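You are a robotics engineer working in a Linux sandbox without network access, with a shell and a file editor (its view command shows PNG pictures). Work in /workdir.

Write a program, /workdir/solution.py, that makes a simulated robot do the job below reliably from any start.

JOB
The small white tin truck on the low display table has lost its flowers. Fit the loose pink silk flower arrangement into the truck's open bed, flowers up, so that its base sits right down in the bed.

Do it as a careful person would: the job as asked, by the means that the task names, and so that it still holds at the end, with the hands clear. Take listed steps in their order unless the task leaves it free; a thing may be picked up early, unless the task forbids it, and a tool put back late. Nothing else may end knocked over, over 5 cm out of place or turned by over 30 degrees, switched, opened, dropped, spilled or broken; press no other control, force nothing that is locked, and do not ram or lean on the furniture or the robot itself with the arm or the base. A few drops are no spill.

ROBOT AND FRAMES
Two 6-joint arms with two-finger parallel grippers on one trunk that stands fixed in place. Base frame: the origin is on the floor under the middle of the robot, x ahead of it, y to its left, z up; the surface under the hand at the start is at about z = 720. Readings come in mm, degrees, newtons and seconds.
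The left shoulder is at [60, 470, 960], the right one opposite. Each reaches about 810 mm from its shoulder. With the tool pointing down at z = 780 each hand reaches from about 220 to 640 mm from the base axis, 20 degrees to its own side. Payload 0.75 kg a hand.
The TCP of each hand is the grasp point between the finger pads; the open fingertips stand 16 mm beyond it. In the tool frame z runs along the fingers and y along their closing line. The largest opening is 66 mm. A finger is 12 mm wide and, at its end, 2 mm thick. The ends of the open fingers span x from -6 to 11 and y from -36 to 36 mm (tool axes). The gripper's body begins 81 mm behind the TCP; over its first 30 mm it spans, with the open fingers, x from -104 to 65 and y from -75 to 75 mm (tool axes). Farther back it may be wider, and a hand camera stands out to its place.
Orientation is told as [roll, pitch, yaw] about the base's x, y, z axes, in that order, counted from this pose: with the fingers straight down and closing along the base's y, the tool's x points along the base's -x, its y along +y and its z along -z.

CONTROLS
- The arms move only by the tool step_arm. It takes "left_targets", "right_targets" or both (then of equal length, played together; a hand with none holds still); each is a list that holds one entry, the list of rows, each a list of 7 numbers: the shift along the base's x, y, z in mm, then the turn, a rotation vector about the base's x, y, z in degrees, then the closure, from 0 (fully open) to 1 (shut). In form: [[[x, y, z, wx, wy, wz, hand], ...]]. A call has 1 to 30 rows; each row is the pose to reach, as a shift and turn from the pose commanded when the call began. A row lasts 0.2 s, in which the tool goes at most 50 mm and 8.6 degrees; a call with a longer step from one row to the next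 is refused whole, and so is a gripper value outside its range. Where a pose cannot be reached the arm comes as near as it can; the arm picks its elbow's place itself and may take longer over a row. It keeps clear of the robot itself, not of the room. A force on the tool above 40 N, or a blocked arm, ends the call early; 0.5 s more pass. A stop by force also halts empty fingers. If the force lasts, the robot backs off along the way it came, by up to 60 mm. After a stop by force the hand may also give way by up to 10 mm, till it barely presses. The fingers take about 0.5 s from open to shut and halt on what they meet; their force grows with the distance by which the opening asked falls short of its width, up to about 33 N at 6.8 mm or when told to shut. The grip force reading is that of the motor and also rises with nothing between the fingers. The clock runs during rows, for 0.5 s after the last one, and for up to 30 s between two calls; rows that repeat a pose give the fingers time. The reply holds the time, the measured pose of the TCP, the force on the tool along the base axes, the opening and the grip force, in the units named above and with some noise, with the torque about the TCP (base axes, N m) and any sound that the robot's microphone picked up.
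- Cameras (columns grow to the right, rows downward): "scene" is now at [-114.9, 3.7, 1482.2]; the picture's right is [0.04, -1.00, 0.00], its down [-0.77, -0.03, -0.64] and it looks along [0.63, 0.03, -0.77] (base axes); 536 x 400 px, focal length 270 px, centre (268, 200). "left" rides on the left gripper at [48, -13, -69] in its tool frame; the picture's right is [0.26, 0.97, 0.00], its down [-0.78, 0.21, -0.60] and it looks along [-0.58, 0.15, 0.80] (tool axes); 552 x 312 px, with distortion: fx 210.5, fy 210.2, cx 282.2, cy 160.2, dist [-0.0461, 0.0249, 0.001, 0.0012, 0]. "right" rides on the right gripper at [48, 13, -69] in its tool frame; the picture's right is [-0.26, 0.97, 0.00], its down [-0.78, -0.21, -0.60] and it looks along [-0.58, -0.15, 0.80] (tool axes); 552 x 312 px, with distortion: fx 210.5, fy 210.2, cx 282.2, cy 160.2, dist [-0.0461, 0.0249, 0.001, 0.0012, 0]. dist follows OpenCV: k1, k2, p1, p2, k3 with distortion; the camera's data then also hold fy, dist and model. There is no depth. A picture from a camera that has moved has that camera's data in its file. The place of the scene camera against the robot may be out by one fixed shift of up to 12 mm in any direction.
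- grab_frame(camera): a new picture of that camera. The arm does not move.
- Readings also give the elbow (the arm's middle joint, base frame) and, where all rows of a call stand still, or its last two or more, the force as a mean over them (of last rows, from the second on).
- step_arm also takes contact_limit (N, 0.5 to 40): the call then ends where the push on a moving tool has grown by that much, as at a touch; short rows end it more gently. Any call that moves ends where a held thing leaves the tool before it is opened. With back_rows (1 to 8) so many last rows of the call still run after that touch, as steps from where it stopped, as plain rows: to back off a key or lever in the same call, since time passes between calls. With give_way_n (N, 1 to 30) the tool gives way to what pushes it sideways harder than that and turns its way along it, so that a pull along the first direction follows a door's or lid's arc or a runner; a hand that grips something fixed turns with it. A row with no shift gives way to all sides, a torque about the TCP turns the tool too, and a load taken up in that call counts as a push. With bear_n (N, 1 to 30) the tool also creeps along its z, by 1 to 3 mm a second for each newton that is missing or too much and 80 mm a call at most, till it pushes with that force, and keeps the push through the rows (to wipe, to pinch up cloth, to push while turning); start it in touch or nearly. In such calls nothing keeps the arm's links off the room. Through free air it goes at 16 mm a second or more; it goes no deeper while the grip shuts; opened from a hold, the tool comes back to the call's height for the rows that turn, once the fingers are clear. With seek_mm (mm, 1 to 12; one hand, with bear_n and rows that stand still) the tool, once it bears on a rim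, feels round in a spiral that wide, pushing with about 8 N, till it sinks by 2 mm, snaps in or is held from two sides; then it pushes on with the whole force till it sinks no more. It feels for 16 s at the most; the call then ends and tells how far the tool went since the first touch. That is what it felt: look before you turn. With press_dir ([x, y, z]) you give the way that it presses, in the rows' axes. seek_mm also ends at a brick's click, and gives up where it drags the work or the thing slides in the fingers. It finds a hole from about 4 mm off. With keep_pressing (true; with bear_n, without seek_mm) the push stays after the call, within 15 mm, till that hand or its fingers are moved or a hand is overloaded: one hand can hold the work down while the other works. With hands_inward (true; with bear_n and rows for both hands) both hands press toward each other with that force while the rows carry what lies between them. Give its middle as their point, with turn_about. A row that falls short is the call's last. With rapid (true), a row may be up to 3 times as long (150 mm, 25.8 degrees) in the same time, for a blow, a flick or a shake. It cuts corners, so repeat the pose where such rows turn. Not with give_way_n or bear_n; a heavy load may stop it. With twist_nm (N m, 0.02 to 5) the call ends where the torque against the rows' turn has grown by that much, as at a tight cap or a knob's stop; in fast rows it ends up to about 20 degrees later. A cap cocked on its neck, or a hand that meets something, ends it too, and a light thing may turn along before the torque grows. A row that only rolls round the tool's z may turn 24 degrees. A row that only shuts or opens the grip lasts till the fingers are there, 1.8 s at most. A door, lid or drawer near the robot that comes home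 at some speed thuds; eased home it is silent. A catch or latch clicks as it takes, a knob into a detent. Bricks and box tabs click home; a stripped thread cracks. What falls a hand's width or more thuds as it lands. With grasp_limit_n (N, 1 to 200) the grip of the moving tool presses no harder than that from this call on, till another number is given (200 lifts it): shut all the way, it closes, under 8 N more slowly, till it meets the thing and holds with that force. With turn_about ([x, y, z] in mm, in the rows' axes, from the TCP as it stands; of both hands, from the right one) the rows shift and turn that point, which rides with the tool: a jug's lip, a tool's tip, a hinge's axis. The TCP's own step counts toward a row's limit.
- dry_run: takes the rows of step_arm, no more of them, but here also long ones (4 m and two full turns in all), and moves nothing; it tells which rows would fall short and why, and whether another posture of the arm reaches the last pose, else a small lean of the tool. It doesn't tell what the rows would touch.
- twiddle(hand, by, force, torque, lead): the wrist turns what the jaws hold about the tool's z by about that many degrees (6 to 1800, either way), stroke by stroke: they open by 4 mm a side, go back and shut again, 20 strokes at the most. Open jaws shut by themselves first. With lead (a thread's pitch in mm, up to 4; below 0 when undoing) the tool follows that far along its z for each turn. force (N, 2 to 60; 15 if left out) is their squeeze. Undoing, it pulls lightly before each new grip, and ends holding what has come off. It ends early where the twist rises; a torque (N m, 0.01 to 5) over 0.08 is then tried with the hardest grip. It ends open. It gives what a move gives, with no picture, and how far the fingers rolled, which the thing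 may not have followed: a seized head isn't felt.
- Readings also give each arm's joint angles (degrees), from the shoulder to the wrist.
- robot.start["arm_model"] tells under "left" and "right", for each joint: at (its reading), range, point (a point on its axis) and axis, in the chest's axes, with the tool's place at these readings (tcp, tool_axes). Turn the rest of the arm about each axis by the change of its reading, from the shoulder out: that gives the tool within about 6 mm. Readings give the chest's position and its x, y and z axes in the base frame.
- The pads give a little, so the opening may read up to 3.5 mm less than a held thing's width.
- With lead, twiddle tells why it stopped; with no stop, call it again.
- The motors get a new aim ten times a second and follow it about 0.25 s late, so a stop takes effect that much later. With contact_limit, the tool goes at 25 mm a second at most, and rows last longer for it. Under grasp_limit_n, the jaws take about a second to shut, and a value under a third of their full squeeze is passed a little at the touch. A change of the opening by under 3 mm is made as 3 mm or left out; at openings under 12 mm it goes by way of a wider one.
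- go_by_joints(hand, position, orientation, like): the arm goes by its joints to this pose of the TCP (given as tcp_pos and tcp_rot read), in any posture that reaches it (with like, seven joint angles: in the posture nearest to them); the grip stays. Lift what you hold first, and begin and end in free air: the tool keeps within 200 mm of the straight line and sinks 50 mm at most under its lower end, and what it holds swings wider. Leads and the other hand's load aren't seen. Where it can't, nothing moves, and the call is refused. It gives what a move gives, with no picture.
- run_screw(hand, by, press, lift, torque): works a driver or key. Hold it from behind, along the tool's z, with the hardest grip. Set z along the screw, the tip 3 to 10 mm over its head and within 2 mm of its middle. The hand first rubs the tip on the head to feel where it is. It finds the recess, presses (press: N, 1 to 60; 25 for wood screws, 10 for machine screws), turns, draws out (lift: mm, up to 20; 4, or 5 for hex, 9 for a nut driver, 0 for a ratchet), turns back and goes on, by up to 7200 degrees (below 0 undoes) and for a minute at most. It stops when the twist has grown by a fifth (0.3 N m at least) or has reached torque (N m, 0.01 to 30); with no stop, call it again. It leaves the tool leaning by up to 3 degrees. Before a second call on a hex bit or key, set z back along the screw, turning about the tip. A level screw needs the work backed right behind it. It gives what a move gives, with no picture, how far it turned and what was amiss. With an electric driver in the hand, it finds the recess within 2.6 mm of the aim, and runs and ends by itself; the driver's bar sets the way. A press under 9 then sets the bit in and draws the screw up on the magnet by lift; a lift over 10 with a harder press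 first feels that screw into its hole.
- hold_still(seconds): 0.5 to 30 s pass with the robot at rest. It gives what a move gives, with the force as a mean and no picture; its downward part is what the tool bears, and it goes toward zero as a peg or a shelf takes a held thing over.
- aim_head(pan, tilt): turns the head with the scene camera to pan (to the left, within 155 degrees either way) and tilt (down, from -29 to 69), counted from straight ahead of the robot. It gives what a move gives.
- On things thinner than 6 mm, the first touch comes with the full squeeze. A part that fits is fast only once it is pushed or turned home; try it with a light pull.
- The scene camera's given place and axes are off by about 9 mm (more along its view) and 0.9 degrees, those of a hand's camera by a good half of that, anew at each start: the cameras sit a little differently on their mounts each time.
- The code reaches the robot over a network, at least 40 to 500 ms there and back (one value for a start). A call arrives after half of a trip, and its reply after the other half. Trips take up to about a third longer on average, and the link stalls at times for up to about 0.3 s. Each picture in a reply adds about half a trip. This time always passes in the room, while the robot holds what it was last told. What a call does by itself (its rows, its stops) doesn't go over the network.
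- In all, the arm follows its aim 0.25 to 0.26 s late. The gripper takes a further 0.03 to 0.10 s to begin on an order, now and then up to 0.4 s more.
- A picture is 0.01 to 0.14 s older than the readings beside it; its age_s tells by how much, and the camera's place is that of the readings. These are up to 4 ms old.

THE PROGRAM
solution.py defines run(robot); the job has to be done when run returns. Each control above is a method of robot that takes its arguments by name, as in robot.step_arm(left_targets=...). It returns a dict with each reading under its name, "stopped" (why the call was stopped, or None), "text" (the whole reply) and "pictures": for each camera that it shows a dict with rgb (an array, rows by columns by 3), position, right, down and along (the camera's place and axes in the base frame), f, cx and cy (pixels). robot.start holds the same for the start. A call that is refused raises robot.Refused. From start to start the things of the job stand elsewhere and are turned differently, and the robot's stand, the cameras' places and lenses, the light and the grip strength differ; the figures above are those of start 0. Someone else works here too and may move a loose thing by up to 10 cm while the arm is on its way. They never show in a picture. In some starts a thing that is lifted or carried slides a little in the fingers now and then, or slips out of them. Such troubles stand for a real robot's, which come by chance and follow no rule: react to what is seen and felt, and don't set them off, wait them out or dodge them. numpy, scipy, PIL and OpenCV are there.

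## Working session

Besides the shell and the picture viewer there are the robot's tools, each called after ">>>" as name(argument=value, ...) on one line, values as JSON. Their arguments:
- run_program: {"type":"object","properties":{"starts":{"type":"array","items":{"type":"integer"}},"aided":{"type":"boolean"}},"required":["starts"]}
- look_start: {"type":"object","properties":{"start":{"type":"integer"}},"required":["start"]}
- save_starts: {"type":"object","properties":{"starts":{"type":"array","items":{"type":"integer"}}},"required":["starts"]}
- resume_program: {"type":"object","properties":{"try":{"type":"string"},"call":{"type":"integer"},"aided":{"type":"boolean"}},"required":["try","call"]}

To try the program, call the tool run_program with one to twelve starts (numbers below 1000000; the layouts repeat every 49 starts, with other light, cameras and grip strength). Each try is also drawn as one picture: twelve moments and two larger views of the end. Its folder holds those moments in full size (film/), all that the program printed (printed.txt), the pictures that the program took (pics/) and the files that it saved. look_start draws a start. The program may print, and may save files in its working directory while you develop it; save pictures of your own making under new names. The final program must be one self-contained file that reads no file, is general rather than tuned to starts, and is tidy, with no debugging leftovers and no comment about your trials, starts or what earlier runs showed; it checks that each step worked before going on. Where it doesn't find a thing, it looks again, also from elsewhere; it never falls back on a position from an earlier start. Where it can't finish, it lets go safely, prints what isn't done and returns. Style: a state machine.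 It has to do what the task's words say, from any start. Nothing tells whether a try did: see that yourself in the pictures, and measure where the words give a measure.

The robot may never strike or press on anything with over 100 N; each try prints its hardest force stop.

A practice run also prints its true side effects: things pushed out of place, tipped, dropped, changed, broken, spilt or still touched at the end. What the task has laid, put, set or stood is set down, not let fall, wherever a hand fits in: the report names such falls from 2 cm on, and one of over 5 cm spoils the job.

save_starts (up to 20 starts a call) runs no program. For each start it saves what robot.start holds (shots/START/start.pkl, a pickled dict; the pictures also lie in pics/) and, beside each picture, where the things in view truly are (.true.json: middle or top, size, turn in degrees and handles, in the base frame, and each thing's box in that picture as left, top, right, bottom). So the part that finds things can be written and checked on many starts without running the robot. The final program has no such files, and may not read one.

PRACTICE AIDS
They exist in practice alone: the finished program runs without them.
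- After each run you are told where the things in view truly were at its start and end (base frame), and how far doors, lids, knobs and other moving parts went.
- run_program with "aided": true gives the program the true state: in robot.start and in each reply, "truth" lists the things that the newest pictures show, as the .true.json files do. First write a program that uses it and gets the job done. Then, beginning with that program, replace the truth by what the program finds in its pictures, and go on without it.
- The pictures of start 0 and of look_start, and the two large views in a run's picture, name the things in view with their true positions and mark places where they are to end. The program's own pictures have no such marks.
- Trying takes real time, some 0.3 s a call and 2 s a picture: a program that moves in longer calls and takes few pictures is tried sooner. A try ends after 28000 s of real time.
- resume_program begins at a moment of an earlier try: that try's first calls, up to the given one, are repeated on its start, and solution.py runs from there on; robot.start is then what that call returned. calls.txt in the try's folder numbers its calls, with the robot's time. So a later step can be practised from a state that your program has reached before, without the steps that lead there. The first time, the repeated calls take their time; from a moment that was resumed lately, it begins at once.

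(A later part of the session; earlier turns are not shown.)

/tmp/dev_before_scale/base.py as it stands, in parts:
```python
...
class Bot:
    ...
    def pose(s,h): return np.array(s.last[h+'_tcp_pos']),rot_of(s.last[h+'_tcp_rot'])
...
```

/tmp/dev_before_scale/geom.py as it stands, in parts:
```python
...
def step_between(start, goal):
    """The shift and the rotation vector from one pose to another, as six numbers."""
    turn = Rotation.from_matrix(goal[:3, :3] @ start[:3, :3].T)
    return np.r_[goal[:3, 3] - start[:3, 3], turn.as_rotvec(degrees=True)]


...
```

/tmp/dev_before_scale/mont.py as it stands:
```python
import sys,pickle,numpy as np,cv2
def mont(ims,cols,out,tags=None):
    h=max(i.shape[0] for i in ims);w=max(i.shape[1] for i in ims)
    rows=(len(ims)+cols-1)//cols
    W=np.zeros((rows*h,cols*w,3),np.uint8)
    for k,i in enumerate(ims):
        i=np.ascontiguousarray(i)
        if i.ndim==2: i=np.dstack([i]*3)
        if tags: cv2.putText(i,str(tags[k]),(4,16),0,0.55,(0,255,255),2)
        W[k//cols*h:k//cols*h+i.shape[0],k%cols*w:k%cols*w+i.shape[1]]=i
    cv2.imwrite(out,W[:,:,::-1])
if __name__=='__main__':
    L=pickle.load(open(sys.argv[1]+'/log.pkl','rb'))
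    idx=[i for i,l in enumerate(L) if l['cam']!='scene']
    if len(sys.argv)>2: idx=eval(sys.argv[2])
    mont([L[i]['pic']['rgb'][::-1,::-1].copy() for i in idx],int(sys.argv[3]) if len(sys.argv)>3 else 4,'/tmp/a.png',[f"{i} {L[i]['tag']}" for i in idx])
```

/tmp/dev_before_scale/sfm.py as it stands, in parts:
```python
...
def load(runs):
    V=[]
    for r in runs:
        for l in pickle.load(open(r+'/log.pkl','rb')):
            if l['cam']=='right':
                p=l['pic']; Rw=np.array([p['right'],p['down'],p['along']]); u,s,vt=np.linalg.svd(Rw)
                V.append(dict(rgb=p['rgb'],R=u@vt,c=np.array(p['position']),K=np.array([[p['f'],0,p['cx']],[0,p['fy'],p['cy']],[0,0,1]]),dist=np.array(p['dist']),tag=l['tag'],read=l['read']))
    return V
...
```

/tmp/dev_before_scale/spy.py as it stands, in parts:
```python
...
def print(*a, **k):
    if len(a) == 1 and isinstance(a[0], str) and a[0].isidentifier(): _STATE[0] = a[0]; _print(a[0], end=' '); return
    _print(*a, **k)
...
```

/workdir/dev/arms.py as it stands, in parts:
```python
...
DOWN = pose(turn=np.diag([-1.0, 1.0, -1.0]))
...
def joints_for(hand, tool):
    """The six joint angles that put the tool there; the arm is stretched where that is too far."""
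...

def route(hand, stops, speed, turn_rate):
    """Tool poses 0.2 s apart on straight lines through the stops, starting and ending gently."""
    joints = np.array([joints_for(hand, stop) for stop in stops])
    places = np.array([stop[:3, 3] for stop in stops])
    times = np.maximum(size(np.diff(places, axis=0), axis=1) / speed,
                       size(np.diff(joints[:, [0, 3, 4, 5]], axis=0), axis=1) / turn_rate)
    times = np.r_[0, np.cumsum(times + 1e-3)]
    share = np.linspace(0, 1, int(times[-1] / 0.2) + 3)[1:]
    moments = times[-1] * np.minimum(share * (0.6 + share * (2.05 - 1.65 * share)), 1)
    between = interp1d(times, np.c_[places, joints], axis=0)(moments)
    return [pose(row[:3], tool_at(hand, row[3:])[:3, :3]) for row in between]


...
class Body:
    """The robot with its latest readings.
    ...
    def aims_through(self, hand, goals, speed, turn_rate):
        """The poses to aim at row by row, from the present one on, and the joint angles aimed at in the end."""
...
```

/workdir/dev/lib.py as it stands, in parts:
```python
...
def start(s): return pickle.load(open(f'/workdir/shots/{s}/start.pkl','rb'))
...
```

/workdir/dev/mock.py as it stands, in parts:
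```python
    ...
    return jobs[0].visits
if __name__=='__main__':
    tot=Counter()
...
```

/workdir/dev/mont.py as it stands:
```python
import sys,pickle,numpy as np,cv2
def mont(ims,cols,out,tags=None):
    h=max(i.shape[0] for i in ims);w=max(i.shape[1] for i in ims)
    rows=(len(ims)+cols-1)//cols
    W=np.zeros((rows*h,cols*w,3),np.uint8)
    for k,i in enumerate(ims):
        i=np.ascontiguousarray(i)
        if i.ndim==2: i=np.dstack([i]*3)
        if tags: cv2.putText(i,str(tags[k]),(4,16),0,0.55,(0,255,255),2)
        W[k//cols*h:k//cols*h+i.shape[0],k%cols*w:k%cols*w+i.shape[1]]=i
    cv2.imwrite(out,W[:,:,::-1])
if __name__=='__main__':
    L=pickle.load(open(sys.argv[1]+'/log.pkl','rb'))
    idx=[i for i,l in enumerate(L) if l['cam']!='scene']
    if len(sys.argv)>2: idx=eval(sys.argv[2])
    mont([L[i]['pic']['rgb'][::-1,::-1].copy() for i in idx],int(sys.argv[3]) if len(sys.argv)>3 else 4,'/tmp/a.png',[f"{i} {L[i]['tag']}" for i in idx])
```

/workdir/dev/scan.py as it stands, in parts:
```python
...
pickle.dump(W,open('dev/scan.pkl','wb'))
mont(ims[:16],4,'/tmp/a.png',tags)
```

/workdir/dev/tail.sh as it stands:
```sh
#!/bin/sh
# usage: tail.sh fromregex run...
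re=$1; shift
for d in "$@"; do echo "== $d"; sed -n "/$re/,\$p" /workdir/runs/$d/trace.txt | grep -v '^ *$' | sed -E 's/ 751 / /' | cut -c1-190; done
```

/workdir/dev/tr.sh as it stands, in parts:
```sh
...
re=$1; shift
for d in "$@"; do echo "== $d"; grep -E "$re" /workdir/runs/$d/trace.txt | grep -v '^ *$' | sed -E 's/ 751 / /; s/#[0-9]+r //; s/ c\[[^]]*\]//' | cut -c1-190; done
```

>>> run_program(starts=[35,47,7,10,5,6,8,17,19,14,15,25], aided=true)

```text
start 35: the program ran to its end; ended at 511 s after 266 calls; force stops 0; side effects: truck was pushed out of place; picture: runs/038_start35/film.png
truly, at the start (base frame, mm): small silk flower arrangement middle [358.0, -241.0, 793.0], turned 45.0 degrees; third top-shelf truck bed top [417.0, 0.0, 751.0], turned 0.0 degrees; small tin truck middle [505.0, 0.0, 804.0], turned 0.0 degrees; boxwood sprig middle [697.0, -277.0, 740.0], turned 0.0 degrees; third top-shelf truck front wheels middle [595.0, 0.0, 747.0], turned to 0.0 degrees (shut 0.0, open 360.0)
truly, at the end (base frame, mm): small silk flower arrangement middle [358.0, 204.0, 793.0], turned -1.0 degrees; navy ceramic pumpkin middle [528.0, 418.0, 814.0], turned -93.0 degrees; third top-shelf truck rear wheels middle [507.0, 219.0, 747.0], turned to -62.1 degrees (shut 0.0, open 360.0); candle lid middle [734.0, 280.0, 1059.0], turned -92.0 degrees; candle lid middle [742.0, 380.0, 1059.0], turned -88.0 degrees; jar candle middle [734.0, 280.0, 1004.0], turned -92.0 degrees; jar candle middle [742.0, 380.0, 1004.0], turned -88.0 degrees
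truly, parts that move: third top-shelf truck front wheels turns from 0 (shut) to 360 (open) degrees: 0 at the start, -22.9 to 0 on the way, -20.9 at the end; third top-shelf truck rear wheels turns from 0 (shut) to 360 (open) degrees: 0 at the start, -63.4 to 0 on the way, -62.1 at the end
Not done: the flowers don't sit in the truck's bed, because the step 'look' keeps failing
look15 choose14 approach14 grasp14 stage3 lift9 carry_over7 recover8 align5

start 47: the program ran to its end; ended at 96 s after 49 calls; force stops 0; side effects: none; picture: runs/038_start47/film.png
truly, at the start (base frame, mm): small silk flower arrangement middle [287.0, 120.0, 793.0], turned 51.0 degrees; third top-shelf truck bed top [260.0, 401.0, 751.0], turned 45.0 degrees; small tin truck middle [322.0, 463.0, 804.0], turned 45.0 degrees; third top-shelf truck rear wheels middle [253.0, 395.0, 747.0], turned to 0.0 degrees (shut 0.0, open 360.0); jar candle middle [286.0, 823.0, 1004.0], turned -47.0 degrees; candle lid middle [272.0, 823.0, 849.0], turned -79.0 degrees; jar candle middle [221.0, 899.0, 1004.0], turned -43.0 degrees; jar candle middle [272.0, 823.0, 794.0], turned -79.0 degrees
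truly, at the end (base frame, mm): small silk flower arrangement middle [264.0, 404.0, 825.0], turned 45.0 degrees; small tin truck middle [324.0, 465.0, 804.0], turned 45.0 degrees; third top-shelf truck front wheels middle [388.0, 529.0, 747.0], turned to 10.3 degrees (shut 0.0, open 360.0)
truly, parts that move: third top-shelf truck rear wheels turns from 0 (shut) to 360 (open) degrees: 0 at the start, -1.2 to 6.1 on the way, 6.1 at the end; third top-shelf truck front wheels turns from 0 (shut) to 360 (open) degrees: 0 at the start, 0 to 10.3 on the way, 10.3 at the end
finish1

start 7: the program ran to its end; ended at 150 s after 88 calls; force stops 0; side effects: none; picture: runs/038_start7/film.png
truly, at the start (base frame, mm): small silk flower arrangement middle [397.0, -243.0, 793.0], turned -54.0 degrees; third top-shelf truck bed top [517.0, 0.0, 751.0], turned 0.0 degrees; small tin truck middle [605.0, 0.0, 804.0], turned 0.0 degrees
truly, at the end (base frame, mm): small silk flower arrangement middle [525.0, 5.0, 825.0], turned -1.0 degrees; navy ceramic pumpkin middle [628.0, 418.0, 814.0], turned -93.0 degrees
truly, parts that move: third top-shelf truck rear wheels turns from 0 (shut) to 360 (open) degrees: 0 at the start, -15.2 to 100.8 on the way, 20.4 at the end; third top-shelf truck front wheels turns from 0 (shut) to 360 (open) degrees: 0 at the start, 0 to 128.6 on the way, 45 at the end
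look3 choose3 approach3 grasp3 align2 enter2 finish1

start 10: the program ran to its end; ended at 353 s after 216 calls; force stops 0; side effects: none; picture: runs/038_start10/film.png
truly, at the start (base frame, mm): small silk flower arrangement middle [319.0, -204.0, 793.0], turned -144.0 degrees; third top-shelf truck bed top [467.0, 0.0, 751.0], turned 0.0 degrees; third top-shelf truck rear wheels middle [458.0, 0.0, 747.0], turned to 0.0 degrees (shut 0.0, open 360.0); small tin truck middle [555.0, 0.0, 804.0], turned 0.0 degrees; boxwood sprig middle [747.0, -277.0, 740.0], turned 0.0 degrees
truly, at the end (base frame, mm): small silk flower arrangement middle [484.0, -16.0, 825.0], turned 5.0 degrees; navy ceramic pumpkin middle [578.0, 418.0, 814.0], turned -93.0 degrees
truly, parts that move: third top-shelf truck rear wheels turns from 0 (shut) to 360 (open) degrees: 0 at the start, -2.6 to 39.7 on the way, 29.5 at the end; third top-shelf truck front wheels turns from 0 (shut) to 360 (open) degrees: 0 at the start, -2.2 to 53.3 on the way, 46.3 at the end
look3 choose4 approach9 grasp8 lift7 enter11 tip_in8 wedge8 recover4 inspect7 lower3 finish1

start 5: the program ran to its end; ended at 134 s after 64 calls; force stops 0; side effects: none; picture: runs/038_start5/film.png
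truly, at the start (base frame, mm): small silk flower arrangement middle [410.0, -95.0, 793.0], turned -101.0 degrees; third top-shelf truck bed top [467.0, 100.0, 751.0], turned 0.0 degrees; third top-shelf truck rear wheels middle [458.0, 100.0, 747.0], turned to 0.0 degrees (shut 0.0, open 360.0); small tin truck middle [555.0, 100.0, 804.0], turned 0.0 degrees
truly, at the end (base frame, mm): small silk flower arrangement middle [473.0, 105.0, 825.0], turned -2.0 degrees; navy ceramic pumpkin middle [578.0, 518.0, 814.0], turned -93.0 degrees; third top-shelf truck rear wheels middle [462.0, 105.0, 747.0], turned to 7.9 degrees (shut 0.0, open 360.0)
truly, parts that move: third top-shelf truck rear wheels turns from 0 (shut) to 360 (open) degrees: 0 at the start, -0.1 to 12.2 on the way, 7.9 at the end; third top-shelf truck front wheels turns from 0 (shut) to 360 (open) degrees: 0 at the start, 0 to 14.2 on the way, 10.1 at the end
look3 choose3 finish1

start 6: the program ran to its end; ended at 267 s after 145 calls; force stops 0; side effects: none; picture: runs/038_start6/film.png
truly, at the start (base frame, mm): small silk flower arrangement middle [506.0, -156.0, 793.0], turned -66.0 degrees; third top-shelf truck bed top [517.0, 50.0, 751.0], turned 0.0 degrees; third top-shelf truck rear wheels middle [508.0, 50.0, 747.0], turned to 0.0 degrees (shut 0.0, open 360.0); small tin truck middle [605.0, 50.0, 804.0], turned 0.0 degrees
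truly, at the end (base frame, mm): small silk flower arrangement middle [391.0, -113.0, 793.0], turned -11.0 degrees; third top-shelf truck bed top [555.0, 50.0, 751.0], turned 0.0 degrees
truly, parts that move: third top-shelf truck rear wheels turns from 0 (shut) to 360 (open) degrees: 0 at the start, 0 to 87.2 on the way, 80.4 at the end; third top-shelf truck front wheels turns from 0 (shut) to 360 (open) degrees: 0 at the start, 0 to 96.3 on the way, 93.5 at the end
Not done: the flowers don't sit in the truck's bed, because the step 'align' keeps failing
look4 choose4 approach3 grasp3 lift2 carry_over2 align15 enter13 recover1

start 8: the program ran to its end; ended at 234 s after 115 calls; force stops 0; side effects: none; picture: runs/038_start8/film.png
truly, at the start (base frame, mm): small silk flower arrangement middle [366.0, -156.0, 793.0], turned -91.0 degrees; third top-shelf truck bed top [417.0, 50.0, 751.0], turned 0.0 degrees; third top-shelf truck rear wheels middle [408.0, 50.0, 747.0], turned to 0.0 degrees (shut 0.0, open 360.0); small tin truck middle [505.0, 50.0, 804.0], turned 0.0 degrees; boxwood sprig middle [697.0, -227.0, 740.0], turned 0.0 degrees; navy ceramic pumpkin middle [528.0, 468.0, 814.0], turned -93.0 degrees; jar candle middle [734.0, 330.0, 1004.0], turned -92.0 degrees
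truly, at the end (base frame, mm): small silk flower arrangement middle [424.0, 70.0, 825.0], turned -6.0 degrees; navy ceramic pumpkin middle [528.0, 468.0, 814.0], turned -93.0 degrees; candle lid middle [734.0, 330.0, 1059.0], turned -92.0 degrees; jar candle middle [734.0, 330.0, 1004.0], turned -92.0 degrees
truly, parts that move: third top-shelf truck rear wheels turns from 0 (shut) to 360 (open) degrees: 0 at the start, -10.8 to 17.5 on the way, 10.3 at the end; third top-shelf truck front wheels turns from 0 (shut) to 360 (open) degrees: 0 at the start, -10.2 to 22.2 on the way, 17.2 at the end
look7 choose7 approach4 grasp3 stage2 enter4 tip_in4 wedge3 finish1

start 17: the program ran to its end; ended at 387 s after 219 calls; force stops 9, the hardest at 40 N; side effects: none; picture: runs/038_start17/film.png
truly, at the start (base frame, mm): small silk flower arrangement middle [493.0, -231.0, 793.0], turned 173.0 degrees; third top-shelf truck bed top [517.0, 0.0, 751.0], turned 0.0 degrees; third top-shelf truck rear wheels middle [508.0, 0.0, 747.0], turned to 0.0 degrees (shut 0.0, open 360.0); small tin truck middle [605.0, 0.0, 804.0], turned 0.0 degrees
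truly, at the end (base frame, mm): small silk flower arrangement middle [523.0, -7.0, 825.0], turned 4.0 degrees; navy ceramic pumpkin middle [628.0, 418.0, 814.0], turned -93.0 degrees
truly, parts that move: third top-shelf truck rear wheels turns from 0 (shut) to 360 (open) degrees: 0 at the start, -3 to 68.7 on the way, 13.3 at the end; third top-shelf truck front wheels turns from 0 (shut) to 360 (open) degrees: 0 at the start, 0 to 69 on the way, 21.3 at the end
look4 choose4 approach7 grasp6 lift5 align6 enter13 tip_in8 wedge6 recover4 inspect6 finish1

start 19: the program ran to its end; ended at 175 s after 91 calls; force stops 0; side effects: none; picture: runs/038_start19/film.png
truly, at the start (base frame, mm): small silk flower arrangement middle [361.0, -92.0, 793.0], turned -128.0 degrees; third top-shelf truck bed top [517.0, 100.0, 751.0], turned 0.0 degrees; small tin truck middle [605.0, 100.0, 804.0], turned 0.0 degrees; third top-shelf truck front wheels middle [695.0, 100.0, 747.0], turned to 0.0 degrees (shut 0.0, open 360.0)
truly, at the end (base frame, mm): small silk flower arrangement middle [534.0, 105.0, 825.0], turned -2.0 degrees
truly, parts that move: third top-shelf truck front wheels turns from 0 (shut) to 360 (open) degrees: 0 at the start, 0 to 38.8 on the way, 38.8 at the end; third top-shelf truck rear wheels turns from 0 (shut) to 360 (open) degrees: 0 at the start, -3.5 to 31.5 on the way, 30.3 at the end
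look3 choose3 enter3 tip_in3 wedge3 finish1

start 14: the program ran to its end; ended at 228 s after 114 calls; force stops 0; side effects: none; picture: runs/038_start14/film.png
truly, at the start (base frame, mm): small silk flower arrangement middle [397.0, -228.0, 793.0], turned -158.0 degrees; third top-shelf truck bed top [467.0, 0.0, 751.0], turned 0.0 degrees; third top-shelf truck rear wheels middle [458.0, 0.0, 747.0], turned to 0.0 degrees (shut 0.0, open 360.0); small tin truck middle [555.0, 0.0, 804.0], turned 0.0 degrees; third top-shelf truck front wheels middle [645.0, 0.0, 747.0], turned to 0.0 degrees (shut 0.0, open 360.0)
truly, at the end (base frame, mm): small silk flower arrangement middle [472.0, 0.0, 825.0], turned 0.0 degrees; navy ceramic pumpkin middle [578.0, 418.0, 814.0], turned -93.0 degrees
truly, parts that move: third top-shelf truck rear wheels turns from 0 (shut) to 360 (open) degrees: 0 at the start, 0 to 22.1 on the way, 11.8 at the end; third top-shelf truck front wheels turns from 0 (shut) to 360 (open) degrees: 0 at the start, 0 to 22.2 on the way, 10.6 at the end
look3 choose3 approach4 grasp4 lift2 enter5 tip_in5 wedge3 recover1 finish1

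start 15: the program ran to its end; ended at 148 s after 75 calls; force stops 0; side effects: none; picture: runs/038_start15/film.png
truly, at the start (base frame, mm): small silk flower arrangement middle [369.0, -171.0, 793.0], turned -151.0 degrees; third top-shelf truck bed top [417.0, 50.0, 751.0], turned 0.0 degrees; third top-shelf truck rear wheels middle [408.0, 50.0, 747.0], turned to 0.0 degrees (shut 0.0, open 360.0); small tin truck middle [505.0, 50.0, 804.0], turned 0.0 degrees; jar candle middle [734.0, 330.0, 1004.0], turned -92.0 degrees; navy ceramic pumpkin middle [528.0, 468.0, 814.0], turned -93.0 degrees; candle lid middle [724.0, 340.0, 849.0], turned -124.0 degrees; candle lid middle [734.0, 330.0, 1059.0], turned -92.0 degrees; jar candle middle [724.0, 340.0, 794.0], turned -124.0 degrees
truly, at the end (base frame, mm): small silk flower arrangement middle [423.0, 64.0, 825.0], turned -4.0 degrees; navy ceramic pumpkin middle [528.0, 468.0, 814.0], turned -93.0 degrees; candle lid middle [734.0, 330.0, 1059.0], turned -92.0 degrees; jar candle middle [734.0, 330.0, 1004.0], turned -92.0 degrees; third top-shelf truck rear wheels middle [412.0, 64.0, 747.0], turned to 8.2 degrees (shut 0.0, open 360.0); candle lid middle [742.0, 430.0, 1059.0], turned -88.0 degrees
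truly, parts that move: third top-shelf truck rear wheels turns from 0 (shut) to 360 (open) degrees: 0 at the start, -6 to 8.8 on the way, 8.2 at the end; third top-shelf truck front wheels turns from 0 (shut) to 360 (open) degrees: 0 at the start, -2.6 to 16.4 on the way, 16 at the end
look3 choose3 enter2 tip_in2 wedge2 finish1

start 25: the program ran to its end; ended at 137 s after 72 calls; force stops 0; side effects: none; picture: runs/038_start25/film.png
truly, at the start (base frame, mm): small silk flower arrangement middle [363.0, -194.0, 793.0], turned -31.0 degrees; third top-shelf truck bed top [417.0, 50.0, 751.0], turned 0.0 degrees; third top-shelf truck rear wheels middle [408.0, 50.0, 747.0], turned to 0.0 degrees (shut 0.0, open 360.0); small tin truck middle [505.0, 50.0, 804.0], turned 0.0 degrees; boxwood sprig middle [697.0, -227.0, 740.0], turned 0.0 degrees
truly, at the end (base frame, mm): small silk flower arrangement middle [462.0, 59.0, 825.0], turned -3.0 degrees; third top-shelf truck bed top [458.0, 59.0, 751.0], turned -3.0 degrees; navy ceramic pumpkin middle [528.0, 468.0, 814.0], turned -93.0 degrees; candle lid middle [734.0, 330.0, 1059.0], turned -92.0 degrees; jar candle middle [734.0, 330.0, 1004.0], turned -92.0 degrees; candle lid middle [742.0, 430.0, 1059.0], turned -88.0 degrees
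truly, parts that move: third top-shelf truck rear wheels turns from 0 (shut) to 360 (open) degrees: 0 at the start, 0 to 87.8 on the way, 87.8 at the end; third top-shelf truck front wheels turns from 0 (shut) to 360 (open) degrees: 0 at the start, 0 to 90.1 on the way, 90.1 at the end
look3 choose3 inspect3 press2 finish1
```

```bash
cd /workdir/runs; python3 ../dev/summ.py 038; grep -H "^choose.*left True" 038_*/trace.txt | awk '{print $1,$NF}' | sed 's/038_start//; s/.trace.txt:choose@[0-9]*//' | tr '\n' ';'
```

```text
5 S T l a g8.2 st l l a g8.6 ^ A4 E t W3(68/-1/-1) LOW1(67/-1/-1) I1(67/-0/-1) P1(33/-0/0) I1(32/-1/1) OK B (3, 5, -2)
6 S T l a g8.4 st l l a g8.3 ^ A5 E A2 E A2 E A2 E A2 E A2 E A2 E A2 E A3 E A2 E A3 E A3 E A3 E A5? REC l a g8.5 ^ give_up B (38, 0, 0)
7 S T l a g8.6 st l l a g23.2 a g7.7 ^ A11 E A2 E t W2(70/-1/-0) LOW3(46/-0/-1) I1(32/0/-0) OK B (6, 5, -1)
8 S T l a g8.6 st l l l a g8.5 st l l a l a g8.3 ^ A2 E t E t W5(73/-1/-4) E t W4(73/-2/-4) E t W2(70/-0/-0) LOW5(34/-1/-1) I1(32/-0/-0) OK B (5, 20, -6)
10 S T l a a g8.6 st l l a g8.3 ^ A4 E t W5(73/-1/-4) E t W4(70/-3/-6) E REC I1(68/-7/-6) a g8.5 ^ E t W3(72/-2/-2) REC I1(69/-8/-7) a g8.4 ^ E LOW1(72/-2/-6) I1(70/-7/-5) a g8.5 ^ E t W4(74/-1/-2) E t W5(72/-3/-5) E REC I1(69/-7/-5) a g8.5 ^ E t W3(73/-2/-3) REC I1(69/-8/-7) a g8.6 ^ E t W5(68/-3/-4) LOW I1(68/-8/-5) a g8.4 ^ E t W5(67/-1/-5) LOW I1(30/-0/-0) OK B (12, -16, 5)
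14 S T l a g8.4 st l l a g7.0 a g8.4 ^ A3 E t W5(71/-2/-4) E t E t E t W4(72/-2/-2) REC I1(69/-8/-7) a g8.6 ^ E t W2(70/0/0) LOW4(34/-0/0) I1(33/-0/0) OK B (4, 0, 0)
15 S T l a g8.2 st l l a g8.5 ^ A5 E t W3(74/-0/-1) E t W3(60/-1/0) LOW3(43/-0/-1) I1(31/0/-1) OK B (4, 14, -4)
17 S T l a g8.4 st l l a g8.4 ^ A10 E!F A3 E!F A3 E!F A3 E!F A4 E!F A4!F E!F t!F E t E t W3(73/-1/-3) REC I1(69/-8/-6) a g8.2 ^ E t W1(71/-4/-3) REC I1(69/-8/-8) a g8.4 ^ E t W4(73/-1/-4) E t W3(72/-2/-1) REC I1(70/-8/-7) a l I1(70/-8/-7) a g8.3 ^ E t W2(72/-3/-2) REC I1(70/-8/-7) a g8.4 ^ E t W2(70/-1/0) LOW4(33/-1/-0)!F I1(32/-0/-0) OK B (4, -7, 4)
19 S T l a g8.5 st l l a g8.5 ^ A2 E t W3(74/-0/-1) E t W4(70/-2/-6) E t W3(56/-2/0) LOW1(58/1/-1) I1(58/1/-1) P2(30/-0/-0) I1(32/1/-0) OK B (15, 6, -2)
25 S T l a g8.5 st l l a g8.2 ^ A3 E t W3(69/-1/-0) LOW1(67/1/-3) I1(67/1/-3) P3(58/1/-6) I1(57/-0/-6) P1(35/0/0) I1(26/-3/0) OK B (41, 9, -3)
35 S T l a g8.5 st l l2 l a g8.3 st l l a g7.4 a g8.5 ^ ! REC l a g8.3 ^ a g8.3 ^ REC l2 a g8.3 ^ ! REC l a g8.3 st l a g8.3 ^ A5? REC l a g8.3 ^ A5? REC l a g8.5 ^ A5? REC l a g22.0 a g8.5 ^ A5? REC l a g8.3 ^ A5? REC give_up B (93, 211, -68)
47 S2 T l a g8.4 ^ A3 E t W3(66/-1/-0) LOW3(33/0/-1) I1(32/0/-0) OK B (2, 2, 0)
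10 26;10 20;14 26;14 26;15 26;15 20;17 26;17 26;17 26;19 26;19 26;25 33;25 26;35 33;35 33;35 33;35 33;35 33;35 10;35 10;35 10;35 10;35 10;47 10;5 26;5 26;6 26;6 26;6 26;7 20;7 20;8 26;8 26;8 33;8 33;
```

```bash
cd /workdir/runs; sed -n '/^choose@.*left True/,$p' 038_start35/trace.txt | grep -v '^ *$' | sed -E 's/ 751 / /' | cut -c1-210 | sed -n '1,48p'
```

```text
choose@44 left True -19 33 
look@47 #6l F4.3 #7l F8.6 true [-120 -222 0] y-25 t0 B[417 0 0] 
choose@54 right False -19 10 
look@63 #8r F12.6 true [-120 -222 0] y-25 t0 B[417 0 0] 
choose@64 right False -19 10 
approach@64 #9r H11.0 true [-120 -222 0] y-25 t0 B[417 0 0] 
grasp@71 gap 8.3 
stage@76 g8.3> 
look@82 #10r F14.7 true [-126 -168 0] y-27 t0 B[417 0 0] 
choose@88 left True -19 33 
look@90 #11l F10.6 true [-126 -168 0] y-27 t0 B[417 0 0] 
choose@95 left True -19 33 
approach@98 #12l H7.3 F7.3 true [-126 -168 0] y-27 t0 B[417 0 0] 
grasp@101 gap 7.4 g7.4> 
approach@115 #13l H8.6 true [-115 -172 0] y-32 t0 B[417 0 0] 
grasp@116 gap 8.5 
lift@122 gap 8.3 
carry_over@123 [STOP: stopped in row 4 (left hand): the held thing left the tool; the commanded pose is now the ] 
recover@125 g0.0> 
look@129 #14l F8.6 true [-123 -162 0] y-25 t0 B[417 0 0] 
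choose@131 left True -19 33 
approach@133 #15l H6.6 F6.5 true [-123 -162 0] y-25 t0 B[417 0 0] 
grasp@135 gap 8.3 
lift@142 g4.3> gap 66.1 
approach@149 #16l H6.9 F7.5 true [-121 -152 0] y-14 t0 B[417 0 0] 
grasp@150 gap 8.3 
lift@157 
recover@158 g3.2> 
look@162 #17l F5.0 #18l F10.2 true [-127 -131 0] y1 t0 B[417 0 0] 
choose@168 left True -19 33 
approach@169 #19l H7.2 F7.2 true [-127 -131 0] y1 t0 B[417 0 0] 
grasp@172 gap 8.3 
lift@178 gap 8.3 
carry_over@179 [STOP: stopped in row 4 (left hand): the held thing left the tool; the commanded pose is now the ] 
recover@181 g0.0> 
look@185 #20l F10.3 true [-145 -137 0] y4 t0 B[417 0 0] 
choose@188 left False 161 27 
approach@188 #21l H10.3 true [-145 -137 0] y4 t0 B[417 0 0] 
grasp@195 gap 8.3 
stage@202 g8.1> 
look@211 #22l F13.4 true [-48 -144 0] y60 t0 B[509 210 -67] 
choose@217 left True -19 10 
approach@219 #23l H10.0 true [-48 -144 0] y60 t0 B[509 210 -67] 
grasp@221 gap 8.3 
lift@227 gap 8.3 
carry_over@228 gap 8.3 
align@232 #24r T-24 #25r T-2 #26r T-3 #27r T-30 #28r T2 UNSEEN true [154 -184 105] y68 t1 B[510 211 -68] g8.3 
recover@254 g8.3> 
```

View /workdir/runs/038_start35/film.png

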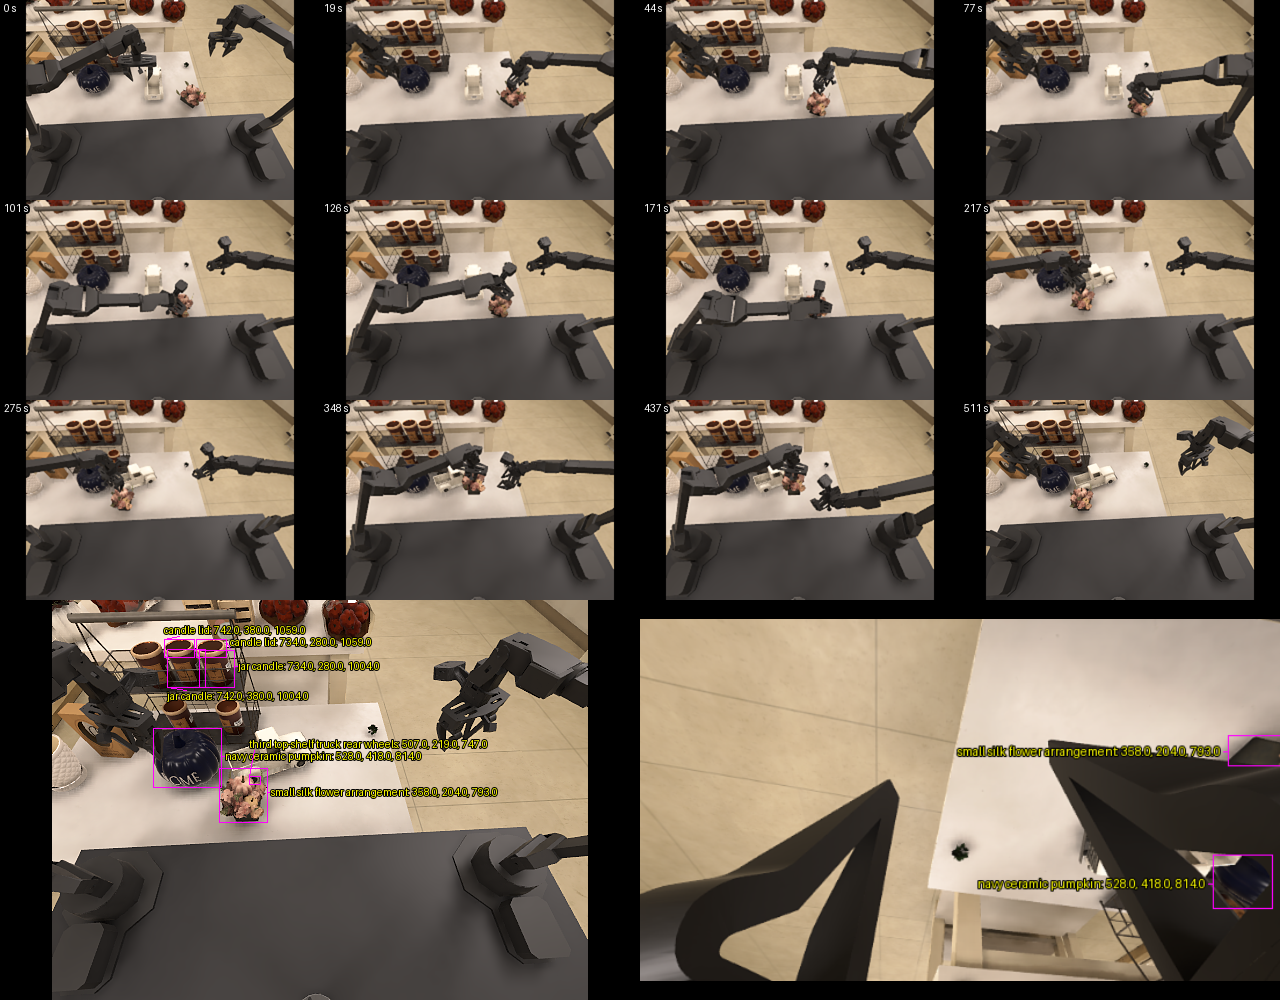

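```bash
cd /workdir/runs; ../dev/tail.sh '^align' 038_start6 | sed -E 's/#[0-9]+r //' | head -24; ../dev/tail.sh '^lower' 038_start25 | sed -E 's/#[0-9]+r //'
```

```text
== 038_start6
align@66 T84 H8.5 [-18.0 -7.7 125.4 -0.6 0.4 0.8] RL[126 125] true [-19 -9 126] B[517 50 0] g8.3 
    e[-2 2 0] fz5 T83 H5.5 #10r T80 H8.8 [-4.0 0.5 94.2 0.0 0.4 -0.1] RL[94 94] true [-3 -1 95] B[517 50 0] g8.3 
    e[-2 2 -5] fz-4 T85 H8.1 [-5.4 -0.1 92.5 0.6 1.1 0.8] RL[92 93] true [-4 1 91] B[517 50 0] g8.3 
    e[1 -1 -2] fz0 T91 H7.5 [1.2 -1.2 93.3 -0.1 -0.2 -0.9] RL[93 93] true [0 -2 93] B[518 50 0] g8.3 
enter@80 >-2,81,-1.5 e[1 1 8] fz4 T85 H7.3 [-2.6 -2.9 89.8 -1.7 -0.5 0.4] RL[91 89] true [-2 -3 89] B[520 50 0] g8.3 
align@83 T77 H7.5 [-2.8 -2.8 90.0 -1.5 -0.5 0.6] RL[91 89] true [-2 -3 89] B[520 50 0] g8.3 
    e[-0 1 2] fz-5 T86 H7.9 [1.3 -0.1 97.8 -0.0 -0.5 -0.5] RL[98 98] true [1 0 97] B[520 50 0] g8.3 
enter@87 >-2,81,-1.5 e[3 -1 7] fz11 T67 H7.9 [-6.7 -2.3 86.9 -1.7 1.2 0.9] RL[88 86] true [-6 -3 87] B[523 50 0] g8.3 
align@91 T72 H7.6 [-7.0 -3.1 87.4 -1.6 1.2 0.7] RL[89 87] true [-6 -3 87] B[523 50 0] g8.3 
    e[-2 -0 -0] fz-5 T88 H10.1 [0.9 -0.6 95.3 0.2 -0.3 -0.4] RL[95 95] true [1 -2 96] B[522 50 0] g8.3 
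enter@95 >-2,81,-1.5 e[3 -2 6] fz9 T65 H8.1 [-8.9 -5.6 88.9 -1.3 -0.6 0.1] RL[90 88] true [-7 -4 88] B[526 50 0] g8.3 
align@100 T65 H7.1 [-6.8 -3.9 88.6 -0.8 -0.9 -0.8] RL[89 88] true [-7 -4 88] B[526 50 0] g8.3 
    e[0 -1 -0] fz-4 T91 H7.3 [0.4 -0.8 94.8 0.2 0.6 0.6] RL[95 95] true [0 -2 94] B[525 50 0] g8.3 
enter@106 >-2,81,-1.5 e[2 -1 7] fz6 T72 H7.0 [-10.4 -4.1 88.2 -1.4 0.4 0.4] RL[89 87] true [-9 -5 88] B[528 50 0] g8.3 
align@110 T71 H7.2 [-11.0 -4.8 87.3 -1.9 0.7 0.2] RL[89 86] true [-10 -4 88] B[528 50 0] g8.3 
    e[-0 0 -0] fz-4 T87 H8.1 [1.6 0.3 96.4 0.6 -0.2 -0.0] RL[96 97] true [2 0 96] B[527 50 0] g8.3 
enter@114 >-2,81,-1.5 e[2 -1 7] fz12 T72 H9.0 [-11.3 -4.8 87.4 -1.4 0.7 -0.0] RL[88 87] true [-10 -4 87] B[530 50 0] g8.3 
align@119 T73 H7.8 [-11.2 -4.0 87.5 -0.9 0.7 -0.0] RL[88 87] true [-10 -3 87] B[530 50 0] g8.3 
    e[-0 1 0] fz-4 T82 H8.8 [1.0 -0.6 98.1 0.7 -0.4 -0.1] RL[98 98] true [2 1 96] B[530 50 0] g8.3 
enter@122 >-2,81,-1.5 e[3 -2 9] fz13 T76 H6.1 [-9.4 -2.6 88.3 -1.4 0.9 0.0] RL[89 88] true [-8 -2 87] B[533 50 0] g8.4 
align@127 T74 H6.6 [-8.9 -1.5 86.7 -1.6 1.1 -0.2] RL[88 86] true [-8 -2 87] B[533 50 0] g8.4 
    e[-2 -0 1] fz-4 T95 H9.1 [0.0 -1.3 98.4 0.8 -0.5 0.1] RL[98 99] true [1 -1 97] B[532 50 0] g8.3 
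enter@130 >-2,81,-1.5 e[2 -1 7] fz11 T71 H7.6 [-9.2 -2.8 85.5 -1.1 2.2 -1.2] RL[87 85] true [-10 -2 85] B[531 50 0] g8.4 
== 038_start25
lower@87 >0,58,0.0 e[-0 -1 5] fz1 T95 H9.6 [-0.9 -0.8 66.6 0.9 -2.8 0.4] RL[66 67] true [1 0 66] B[424 61 -3] g8.2 
    g8.2> e[2 1 8] fz-8 
inspect@96 T90 H3.1 H9.5 H9.5 H9.5 [-1.0 -0.9 66.8 1.1 -2.9 0.4] RL[66 67] true [-0 1 66] B[425 61 -3] g66.0 
press@96 e[-0 1 1] fz-7 e[0 2 -2] fz6 e[0 -2 6] fz15 T85 H10.6 H10.6 [0.3 0.4 63.2 2.6 -5.5 0.1] RL[61 64] true [1 0 63] B[433 61 -3] g0.0 
    e[4 1 9] fz5 T78 H12.7 H12.7 [1.4 1.3 59.6 1.6 -5.7 0.2] RL[58 60] true [0 -1 62] B[441 60 -3] g0.0 
    e[5 -2 11] fz6 T87 H10.7 H10.7 [2.0 1.5 58.2 1.3 -6.0 -0.0] RL[56 58] true [1 -1 61] B[452 60 -3] g0.0 
    e[-2 0 -3] fz-8 
inspect@117 T84 H10.4 H10.4 H10.4 H10.3 [1.6 1.1 57.1 -0.1 -6.3 0.2] RL[56 56] true [2 -1 59] B[452 60 -3] g0.0 
press@117 e[1 -0 5] fz5 e[-2 1 -7] fz5 e[0 4 -6] fz6 T58 H9.8 H9.8 [-1.8 -1.8 34.9 0.0 0.4 0.3] RL[35 35] true [1 0 32] B[457 59 -3] g0.0 
    e[-2 1 -4] fz-8 
inspect@130 T66 H8.4 H8.4 H4.6 H8.4 [2.3 0.3 26.4 -2.8 0.4 -0.1] RL[28 25] true [1 -3 32] B[458 59 -3] g0.0 
finish@130 
```

```bash
cd /workdir/runs; ../dev/tail.sh '^align' 038_start17 | sed -E 's/#[0-9]+r //; s/stopped in //' | sed -n '1,14p;30,48p' | cut -c1-230; python3 - <<'E'
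import sys; sys.path.insert(0,'/workdir/dev')
from lib import *
M=pickle.load(open(f'/workdir/runs/038_start17/moves.pkl','rb'))
for m in M:
    if m['hand']=='left' and m['state'] in('align','enter') and m['time']<125:
        print('  ',m['state'],'%.0f'%m['time'],m['ok'],'f',np.round(m['f1']),'q',np.round(joints_for('left',m['end'])),m['lead1'][:3])
E
```

```text
== 038_start17
align@85 T101 H10.5 [-16.3 -12.8 125.9 -1.6 0.0 0.2] RL[127 125] true [-17 -12 125] B[517 0 0] g8.4 
    e[-1 1 -8] fz5 T87 H8.7 [-8.9 -0.7 86.4 -0.6 1.6 0.9] RL[87 86] true [-8 -1 86] B[520 0 0] g8.3 
    e[1 -0 -8] fz0 T92 H8.7 [-9.1 -1.7 88.0 0.2 0.9 0.3] RL[88 88] true [-8 -1 87] B[528 0 0] g8.3 
    e[2 -0 -8] fz-3 T98 H7.5 [-9.3 -4.0 87.2 -1.1 0.8 -0.6] RL[88 87] true [-8 -2 87] B[537 0 0] g8.3 
    e[-0 -0 -8] fz-4 T91 H8.8 [-8.6 -0.9 87.5 -0.1 0.4 0.2] RL[88 87] true [-7 0 87] B[545 0 0] g8.3 
    e[1 2 -7] fz-7 T102 H8.1 [-3.3 2.9 88.5 0.9 0.6 -0.0] RL[88 89] true [-3 4 88] B[548 0 0] g8.3 
    e[2 1 -6] fz-5 T99 H7.7 [1.7 3.1 90.7 1.5 -0.2 -0.3] RL[90 92] true [2 4 89] B[548 0 0] g8.3 
    e[1 -0 -6] fz2 T103 H8.2 [1.1 -0.9 89.0 0.2 0.2 0.1] RL[89 89] true [2 -1 88] B[548 0 0] g8.3 
    e[-1 0 -9] fz2 T96 H9.1 [-2.9 -0.5 83.8 -0.1 1.0 0.1] RL[84 84] true [-2 0 84] B[548 0 0] g8.3 
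    e[1 -0 -0] fz-8 T101 H9.3 [2.2 -0.7 99.7 1.0 -0.4 -0.3] RL[99 100] true [3 0 98] B[547 0 0] g8.3 
enter@111 >-2,81,-1.5 [STOP: row 5 (left hand): the force on the tool passed its limit at 40 N (the readings] e[5 -4 9] fz-6 T97 H9.2 [-5.0 -2.8 89.1 0.3 0.6 0.3] RL[89 89] t
align@113 T99 H9.2 [-5.4 -3.1 89.3 0.1 0.8 0.4] RL[89 89] true [-3 -2 88] B[547 0 0] g8.3 
    e[1 -0 -2] fz4 T97 H9.4 [1.7 0.8 93.4 1.0 -0.5 -0.5] RL[93 94] true [3 1 92] B[548 0 0] g8.3 
align@151 T102 H10.0 [-3.8 -2.0 89.4 0.1 0.8 0.1] RL[90 90] true [-3 -2 88] B[548 1 0] g8.3 
    e[0 0 -1] fz-8 T108 H8.5 [1.0 1.0 95.3 1.1 -0.2 -0.7] RL[95 96] true [1 2 94] B[548 1 0] g8.3 
    [STOP: row 2 (left hand): the force on the tool passed its limit at 40 N (the readings] e[0 0 -8] fz5 T100 H8.3 [-2.0 -1.9 87.0 -0.1 0.7 0.3] RL[87 87] true [-1 -1 86] B[
    e[-0 -0 -4] fz2 T105 H8.6 [0.6 0.7 91.8 0.7 -0.2 -0.2] RL[91 92] true [1 0 91] B[548 1 0] g8.3 
enter@160 >-2,81,-1.5 [STOP: row 3 (left hand): the force on the tool passed its limit at 40 N (the readings] e[6 -3 4] fz-1 T107 H8.2 [-2.2 0.0 83.5 0.5 0.3 0.3] RL[83 84] t
tip_in@162 >-6,74,-3.5 [STOP: row 4 (left hand): the force on the tool passed its limit at 40 N (the readings] e[6 -0 3] fz-7 T104 H9.0 [-2.6 1.3 77.7 0.0 1.1 0.6] RL[78 78] 
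enter@164 >-2,81,-1.5 e[1 1 -6] fz3 T102 H8.0 [-3.1 0.3 75.0 0.1 -0.1 0.2] RL[75 75] true [-2 1 74] B[540 1 0] g8.3 
tip_in@168 >-6,74,-3.5 e[3 1 1] fz6 T102 H8.0 [-2.1 1.4 75.8 -0.5 -1.4 1.0] RL[76 75] true [-1 2 74] B[541 1 0] g8.4 
enter@171 >-2,81,-1.5 e[2 -0 4] fz-9 T106 H8.0 [-1.7 -2.5 83.7 -2.1 0.2 0.5] RL[85 82] true [-1 -2 83] B[538 1 0] g8.4 
tip_in@173 >-6,74,-3.5 e[4 1 -2] fz3 T101 H8.1 [-3.1 -3.1 72.6 -3.0 -0.1 0.5] RL[74 71] true [-2 -3 71] B[536 -1 0] g8.4 
wedge@177 >4,72,-2.5 e[3 1 -3] fz3 T103 H7.9 [-2.2 -2.3 70.4 -5.6 -1.4 -0.4] RL[74 67] true [-1 -2 69] B[536 -1 0] g8.3 
    >6,70,0.3 e[-1 -0 1] fz-3 T92 H9.9 [-1.3 -1.2 71.6 -2.9 -2.3 -1.1] RL[73 69] true [-1 -0 71] B[534 -1 0] g8.4 
    >6,70,0.8 e[-0 -2 1] fz-4 T101 H8.6 [-1.1 -1.3 72.8 -1.4 -2.8 -1.2] RL[73 72] true [-0 -1 72] B[533 -1 0] g8.5 
    >6,70,1.3 
recover@188 g8.5> 
inspect@194 T102 H3.0 H4.8 H9.8 H4.1 [0.0 -2.8 68.8 -8.0 -6.5 -0.9] RL[73 63] true [0 -2 68] B[533 -1 0] g66.0 
approach@194 #50l H9.1 true [-8 8 67] y0 t11 B[532 -1 0] 
grasp@199 gap 8.2 
lift@207 T104 H11.2 [0.8 -3.0 68.4 -10.4 -7.4 0.0] RL[74 61] true [2 -3 67] B[529 -2 1] g8.2 
   align 90 True f [-11.  13.   5.] q [ 52.  46.  45. -15.  70.  34.] [-0.2  0.7  0.1]
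   align 93 True f [-15.  19.   0.] q [ 52.  47.  42. -16.  71.  33.] [ 0.2  0.1 -0. ]
   align 96 True f [-20.  24.  -3.] q [ 52.  48.  41. -16.  71.  31.] [-0.   0.5 -0.6]
   align 99 True f [-22.  27.  -4.] q [ 52.  51.  35. -18.  74.  31.] [-0.2  1.1 -0.6]
   align 101 True f [-23.  29.  -7.] q [ 51.  55.  27. -17.  78.  28.] [-0.  -0.1  0.6]
   align 104 True f [-20.  24.  -5.] q [ 51.  56.  25. -17.  79.  28.] [-0.1 -0.7  0.6]
   align 106 True f [ 11. -14.   2.] q [ 51.  56.  25. -17.  78.  29.] [-0.2 -1.1  0.6]
   align 108 True f [ 24. -28.   2.] q [ 51.  56.  27. -17.  78.  29.] [ 0.2 -1.1 -0.6]
   align 111 True f [-7. 10. -8.] q [ 51.  57.  23. -17.  80.  28.] [ 0.2 -1.1  0.6]
   enter 113 False f [-15.  19.  -6.] q [ 51.  55.  28. -17.  77.  29.] [0. 0. 0.]
   align 117 True f [ 19. -24.   4.] q [ 51.  55.  27. -17.  78.  28.] [-0.1 -1.1  0.6]
   align 120 True f [-6.  5. -8.] q [ 51.  56.  26. -16.  78.  28.] [-0.2 -1.1 -0.3]
   enter 122 False f [-4.  3. -2.] q [ 51.  55.  29. -16.  76.  29.] [0. 0. 0.]
```

```bash
cd /workdir/dev; cat tforce.py; cat > toff.py <<'E'
import sys; sys.path.insert(0,'/workdir/dev')
from lib import *
import glob
class R: start=start(0)
def chain(d,hand='left'):
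    M=[m for m in pickle.load(open(d+'/moves.pkl','rb')) if m['hand']==hand]
    b=Body(R); C=None; out=[]
    for m in M:
        if C is None: C=pose(m['start'][:3,3],DOWN[:3,:3]); 
        b.tool_read=lambda h:m['start']; b.lead[hand]=m['lead0']
        aims,aimed=b.aims_through(hand,m['goals'],m['k'].get('speed',160),m['k'].get('turn_rate',36))
        s=step_between(aims[0],aims[-1]); C0=C
        C=pose(C[:3,3]+s[:3],pose(turn=s[3:])[:3,:3]@C[:3,:3])
        if not m['ok']: break
        q0,q1=joints_for(hand,m['start']),joints_for(hand,m['end'])
        out.append(dict(m,q0=q0,q1=q1,c0=joints_for(hand,C0),c1=joints_for(hand,C),qg=joints_for(hand,m['goals'][-1]),aims=aims))
    return out
if __name__=='__main__':
    import matplotlib; matplotlib.use('Agg'); import matplotlib.pyplot as plt
    ds=sorted(glob.glob('/workdir/runs/038_*'))
    fig,ax=plt.subplots(4,6,figsize=(16,10))
    for k,d in enumerate(ds):
        o=chain(d)
        for j in (1,2):
            a=ax[(k//6)*2+j-1,k%6]
            dq=np.array([m['q1'][j]-m['q0'][j] for m in o]); off=np.array([m['c1'][j]-m['q1'][j] for m in o]); x=np.array([m['q1'][1] for m in o])
            a.scatter(x,off,c=np.where(dq>.1,'r',np.where(dq<-.1,'b','k')),s=9); a.set_title(d[-7:]+' j%d'%j,fontsize=8); a.grid()
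    plt.tight_layout(); plt.savefig('/tmp/a.png',dpi=75)
E
python3 toff.py
```

```text
import sys,glob,os; sys.path.insert(0,'dev')
from lib import *
R=[]
for d in sorted(glob.glob('runs/0*')):
    if not os.path.exists(d+'/moves.pkl'): continue
    for m in pickle.load(open(f'{d}/moves.pkl','rb')):
        if m['state'] in('look','approach','grasp','sight_truck','choose','stage','lift','carry_over','lift_over_bed'): R.append([joints_for(m['hand'],m['end'])[2],size(m['f1']),m['ok'] or m['gap']<4,joints_for(m['hand'],m['end'])[4]])
R=np.array(R)
for a,b in((0,28),(28,32),(32,36),(36,40),(40,45),(45,50),(50,60),(60,80),(80,170)):
    k=(R[:,0]>=a)&(R[:,0]<b)
    if k.any(): print(a,b,k.sum(),np.percentile(R[k,1],[50,90,100]),'stops',(R[k,2]==0).sum())Traceback (most recent call last):
  File "/workdir/dev/toff.py", line 19, in <module>
    import matplotlib; matplotlib.use('Agg'); import matplotlib.pyplot as plt
    ^^^^^^^^^^^^^^^^^
ModuleNotFoundError: No module named 'matplotlib'
```

```bash
cd /workdir/dev; cat > plot.py <<'E'
import numpy as np,cv2
from mont import mont
def scatter(x,y,c,xr,yr,w=270,h=190,gy=1):
    im=np.full((h,w,3),255,np.uint8)
    P=lambda a,b:(int((a-xr[0])/(xr[1]-xr[0])*w),int(h-(b-yr[0])/(yr[1]-yr[0])*h))
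    for g in np.arange(np.ceil(yr[0]/gy),yr[1]/gy)*gy: cv2.line(im,P(xr[0],g),P(xr[1],g),(120,120,120) if g==0 else (215,215,215))
    for a,b,k in zip(x,y,c): cv2.circle(im,P(a,b),2,dict(r=(255,0,0),b=(0,0,255),k=(0,0,0),g=(0,160,0))[k],-1)
    cv2.rectangle(im,(0,0),(w-1,h-1),(0,0,0)); return im
E
python3 - <<'E'
import sys; sys.path.insert(0,'/workdir/dev')
from toff import *; from plot import *
ds=sorted(glob.glob('/workdir/runs/038_*')); ims=[];tags=[]
for k,d in enumerate(ds):
    o=chain(d)
    for j in (1,2):
        dq=np.array([m['q1'][j]-m['q0'][j] for m in o]); off=np.array([m['c1'][j]-m['q1'][j] for m in o]); x=np.array([m['q1'][1] for m in o])
        ims.append(scatter(x,off,np.where(dq>.1,'r',np.where(dq<-.1,'b','k')),(20,65),(-4,4),w=200,h=180)); tags.append(d.split('start')[1]+' j%d'%j)
mont(ims,6,'/tmp/a.png',tags)
E
```

```text
(no output)
```

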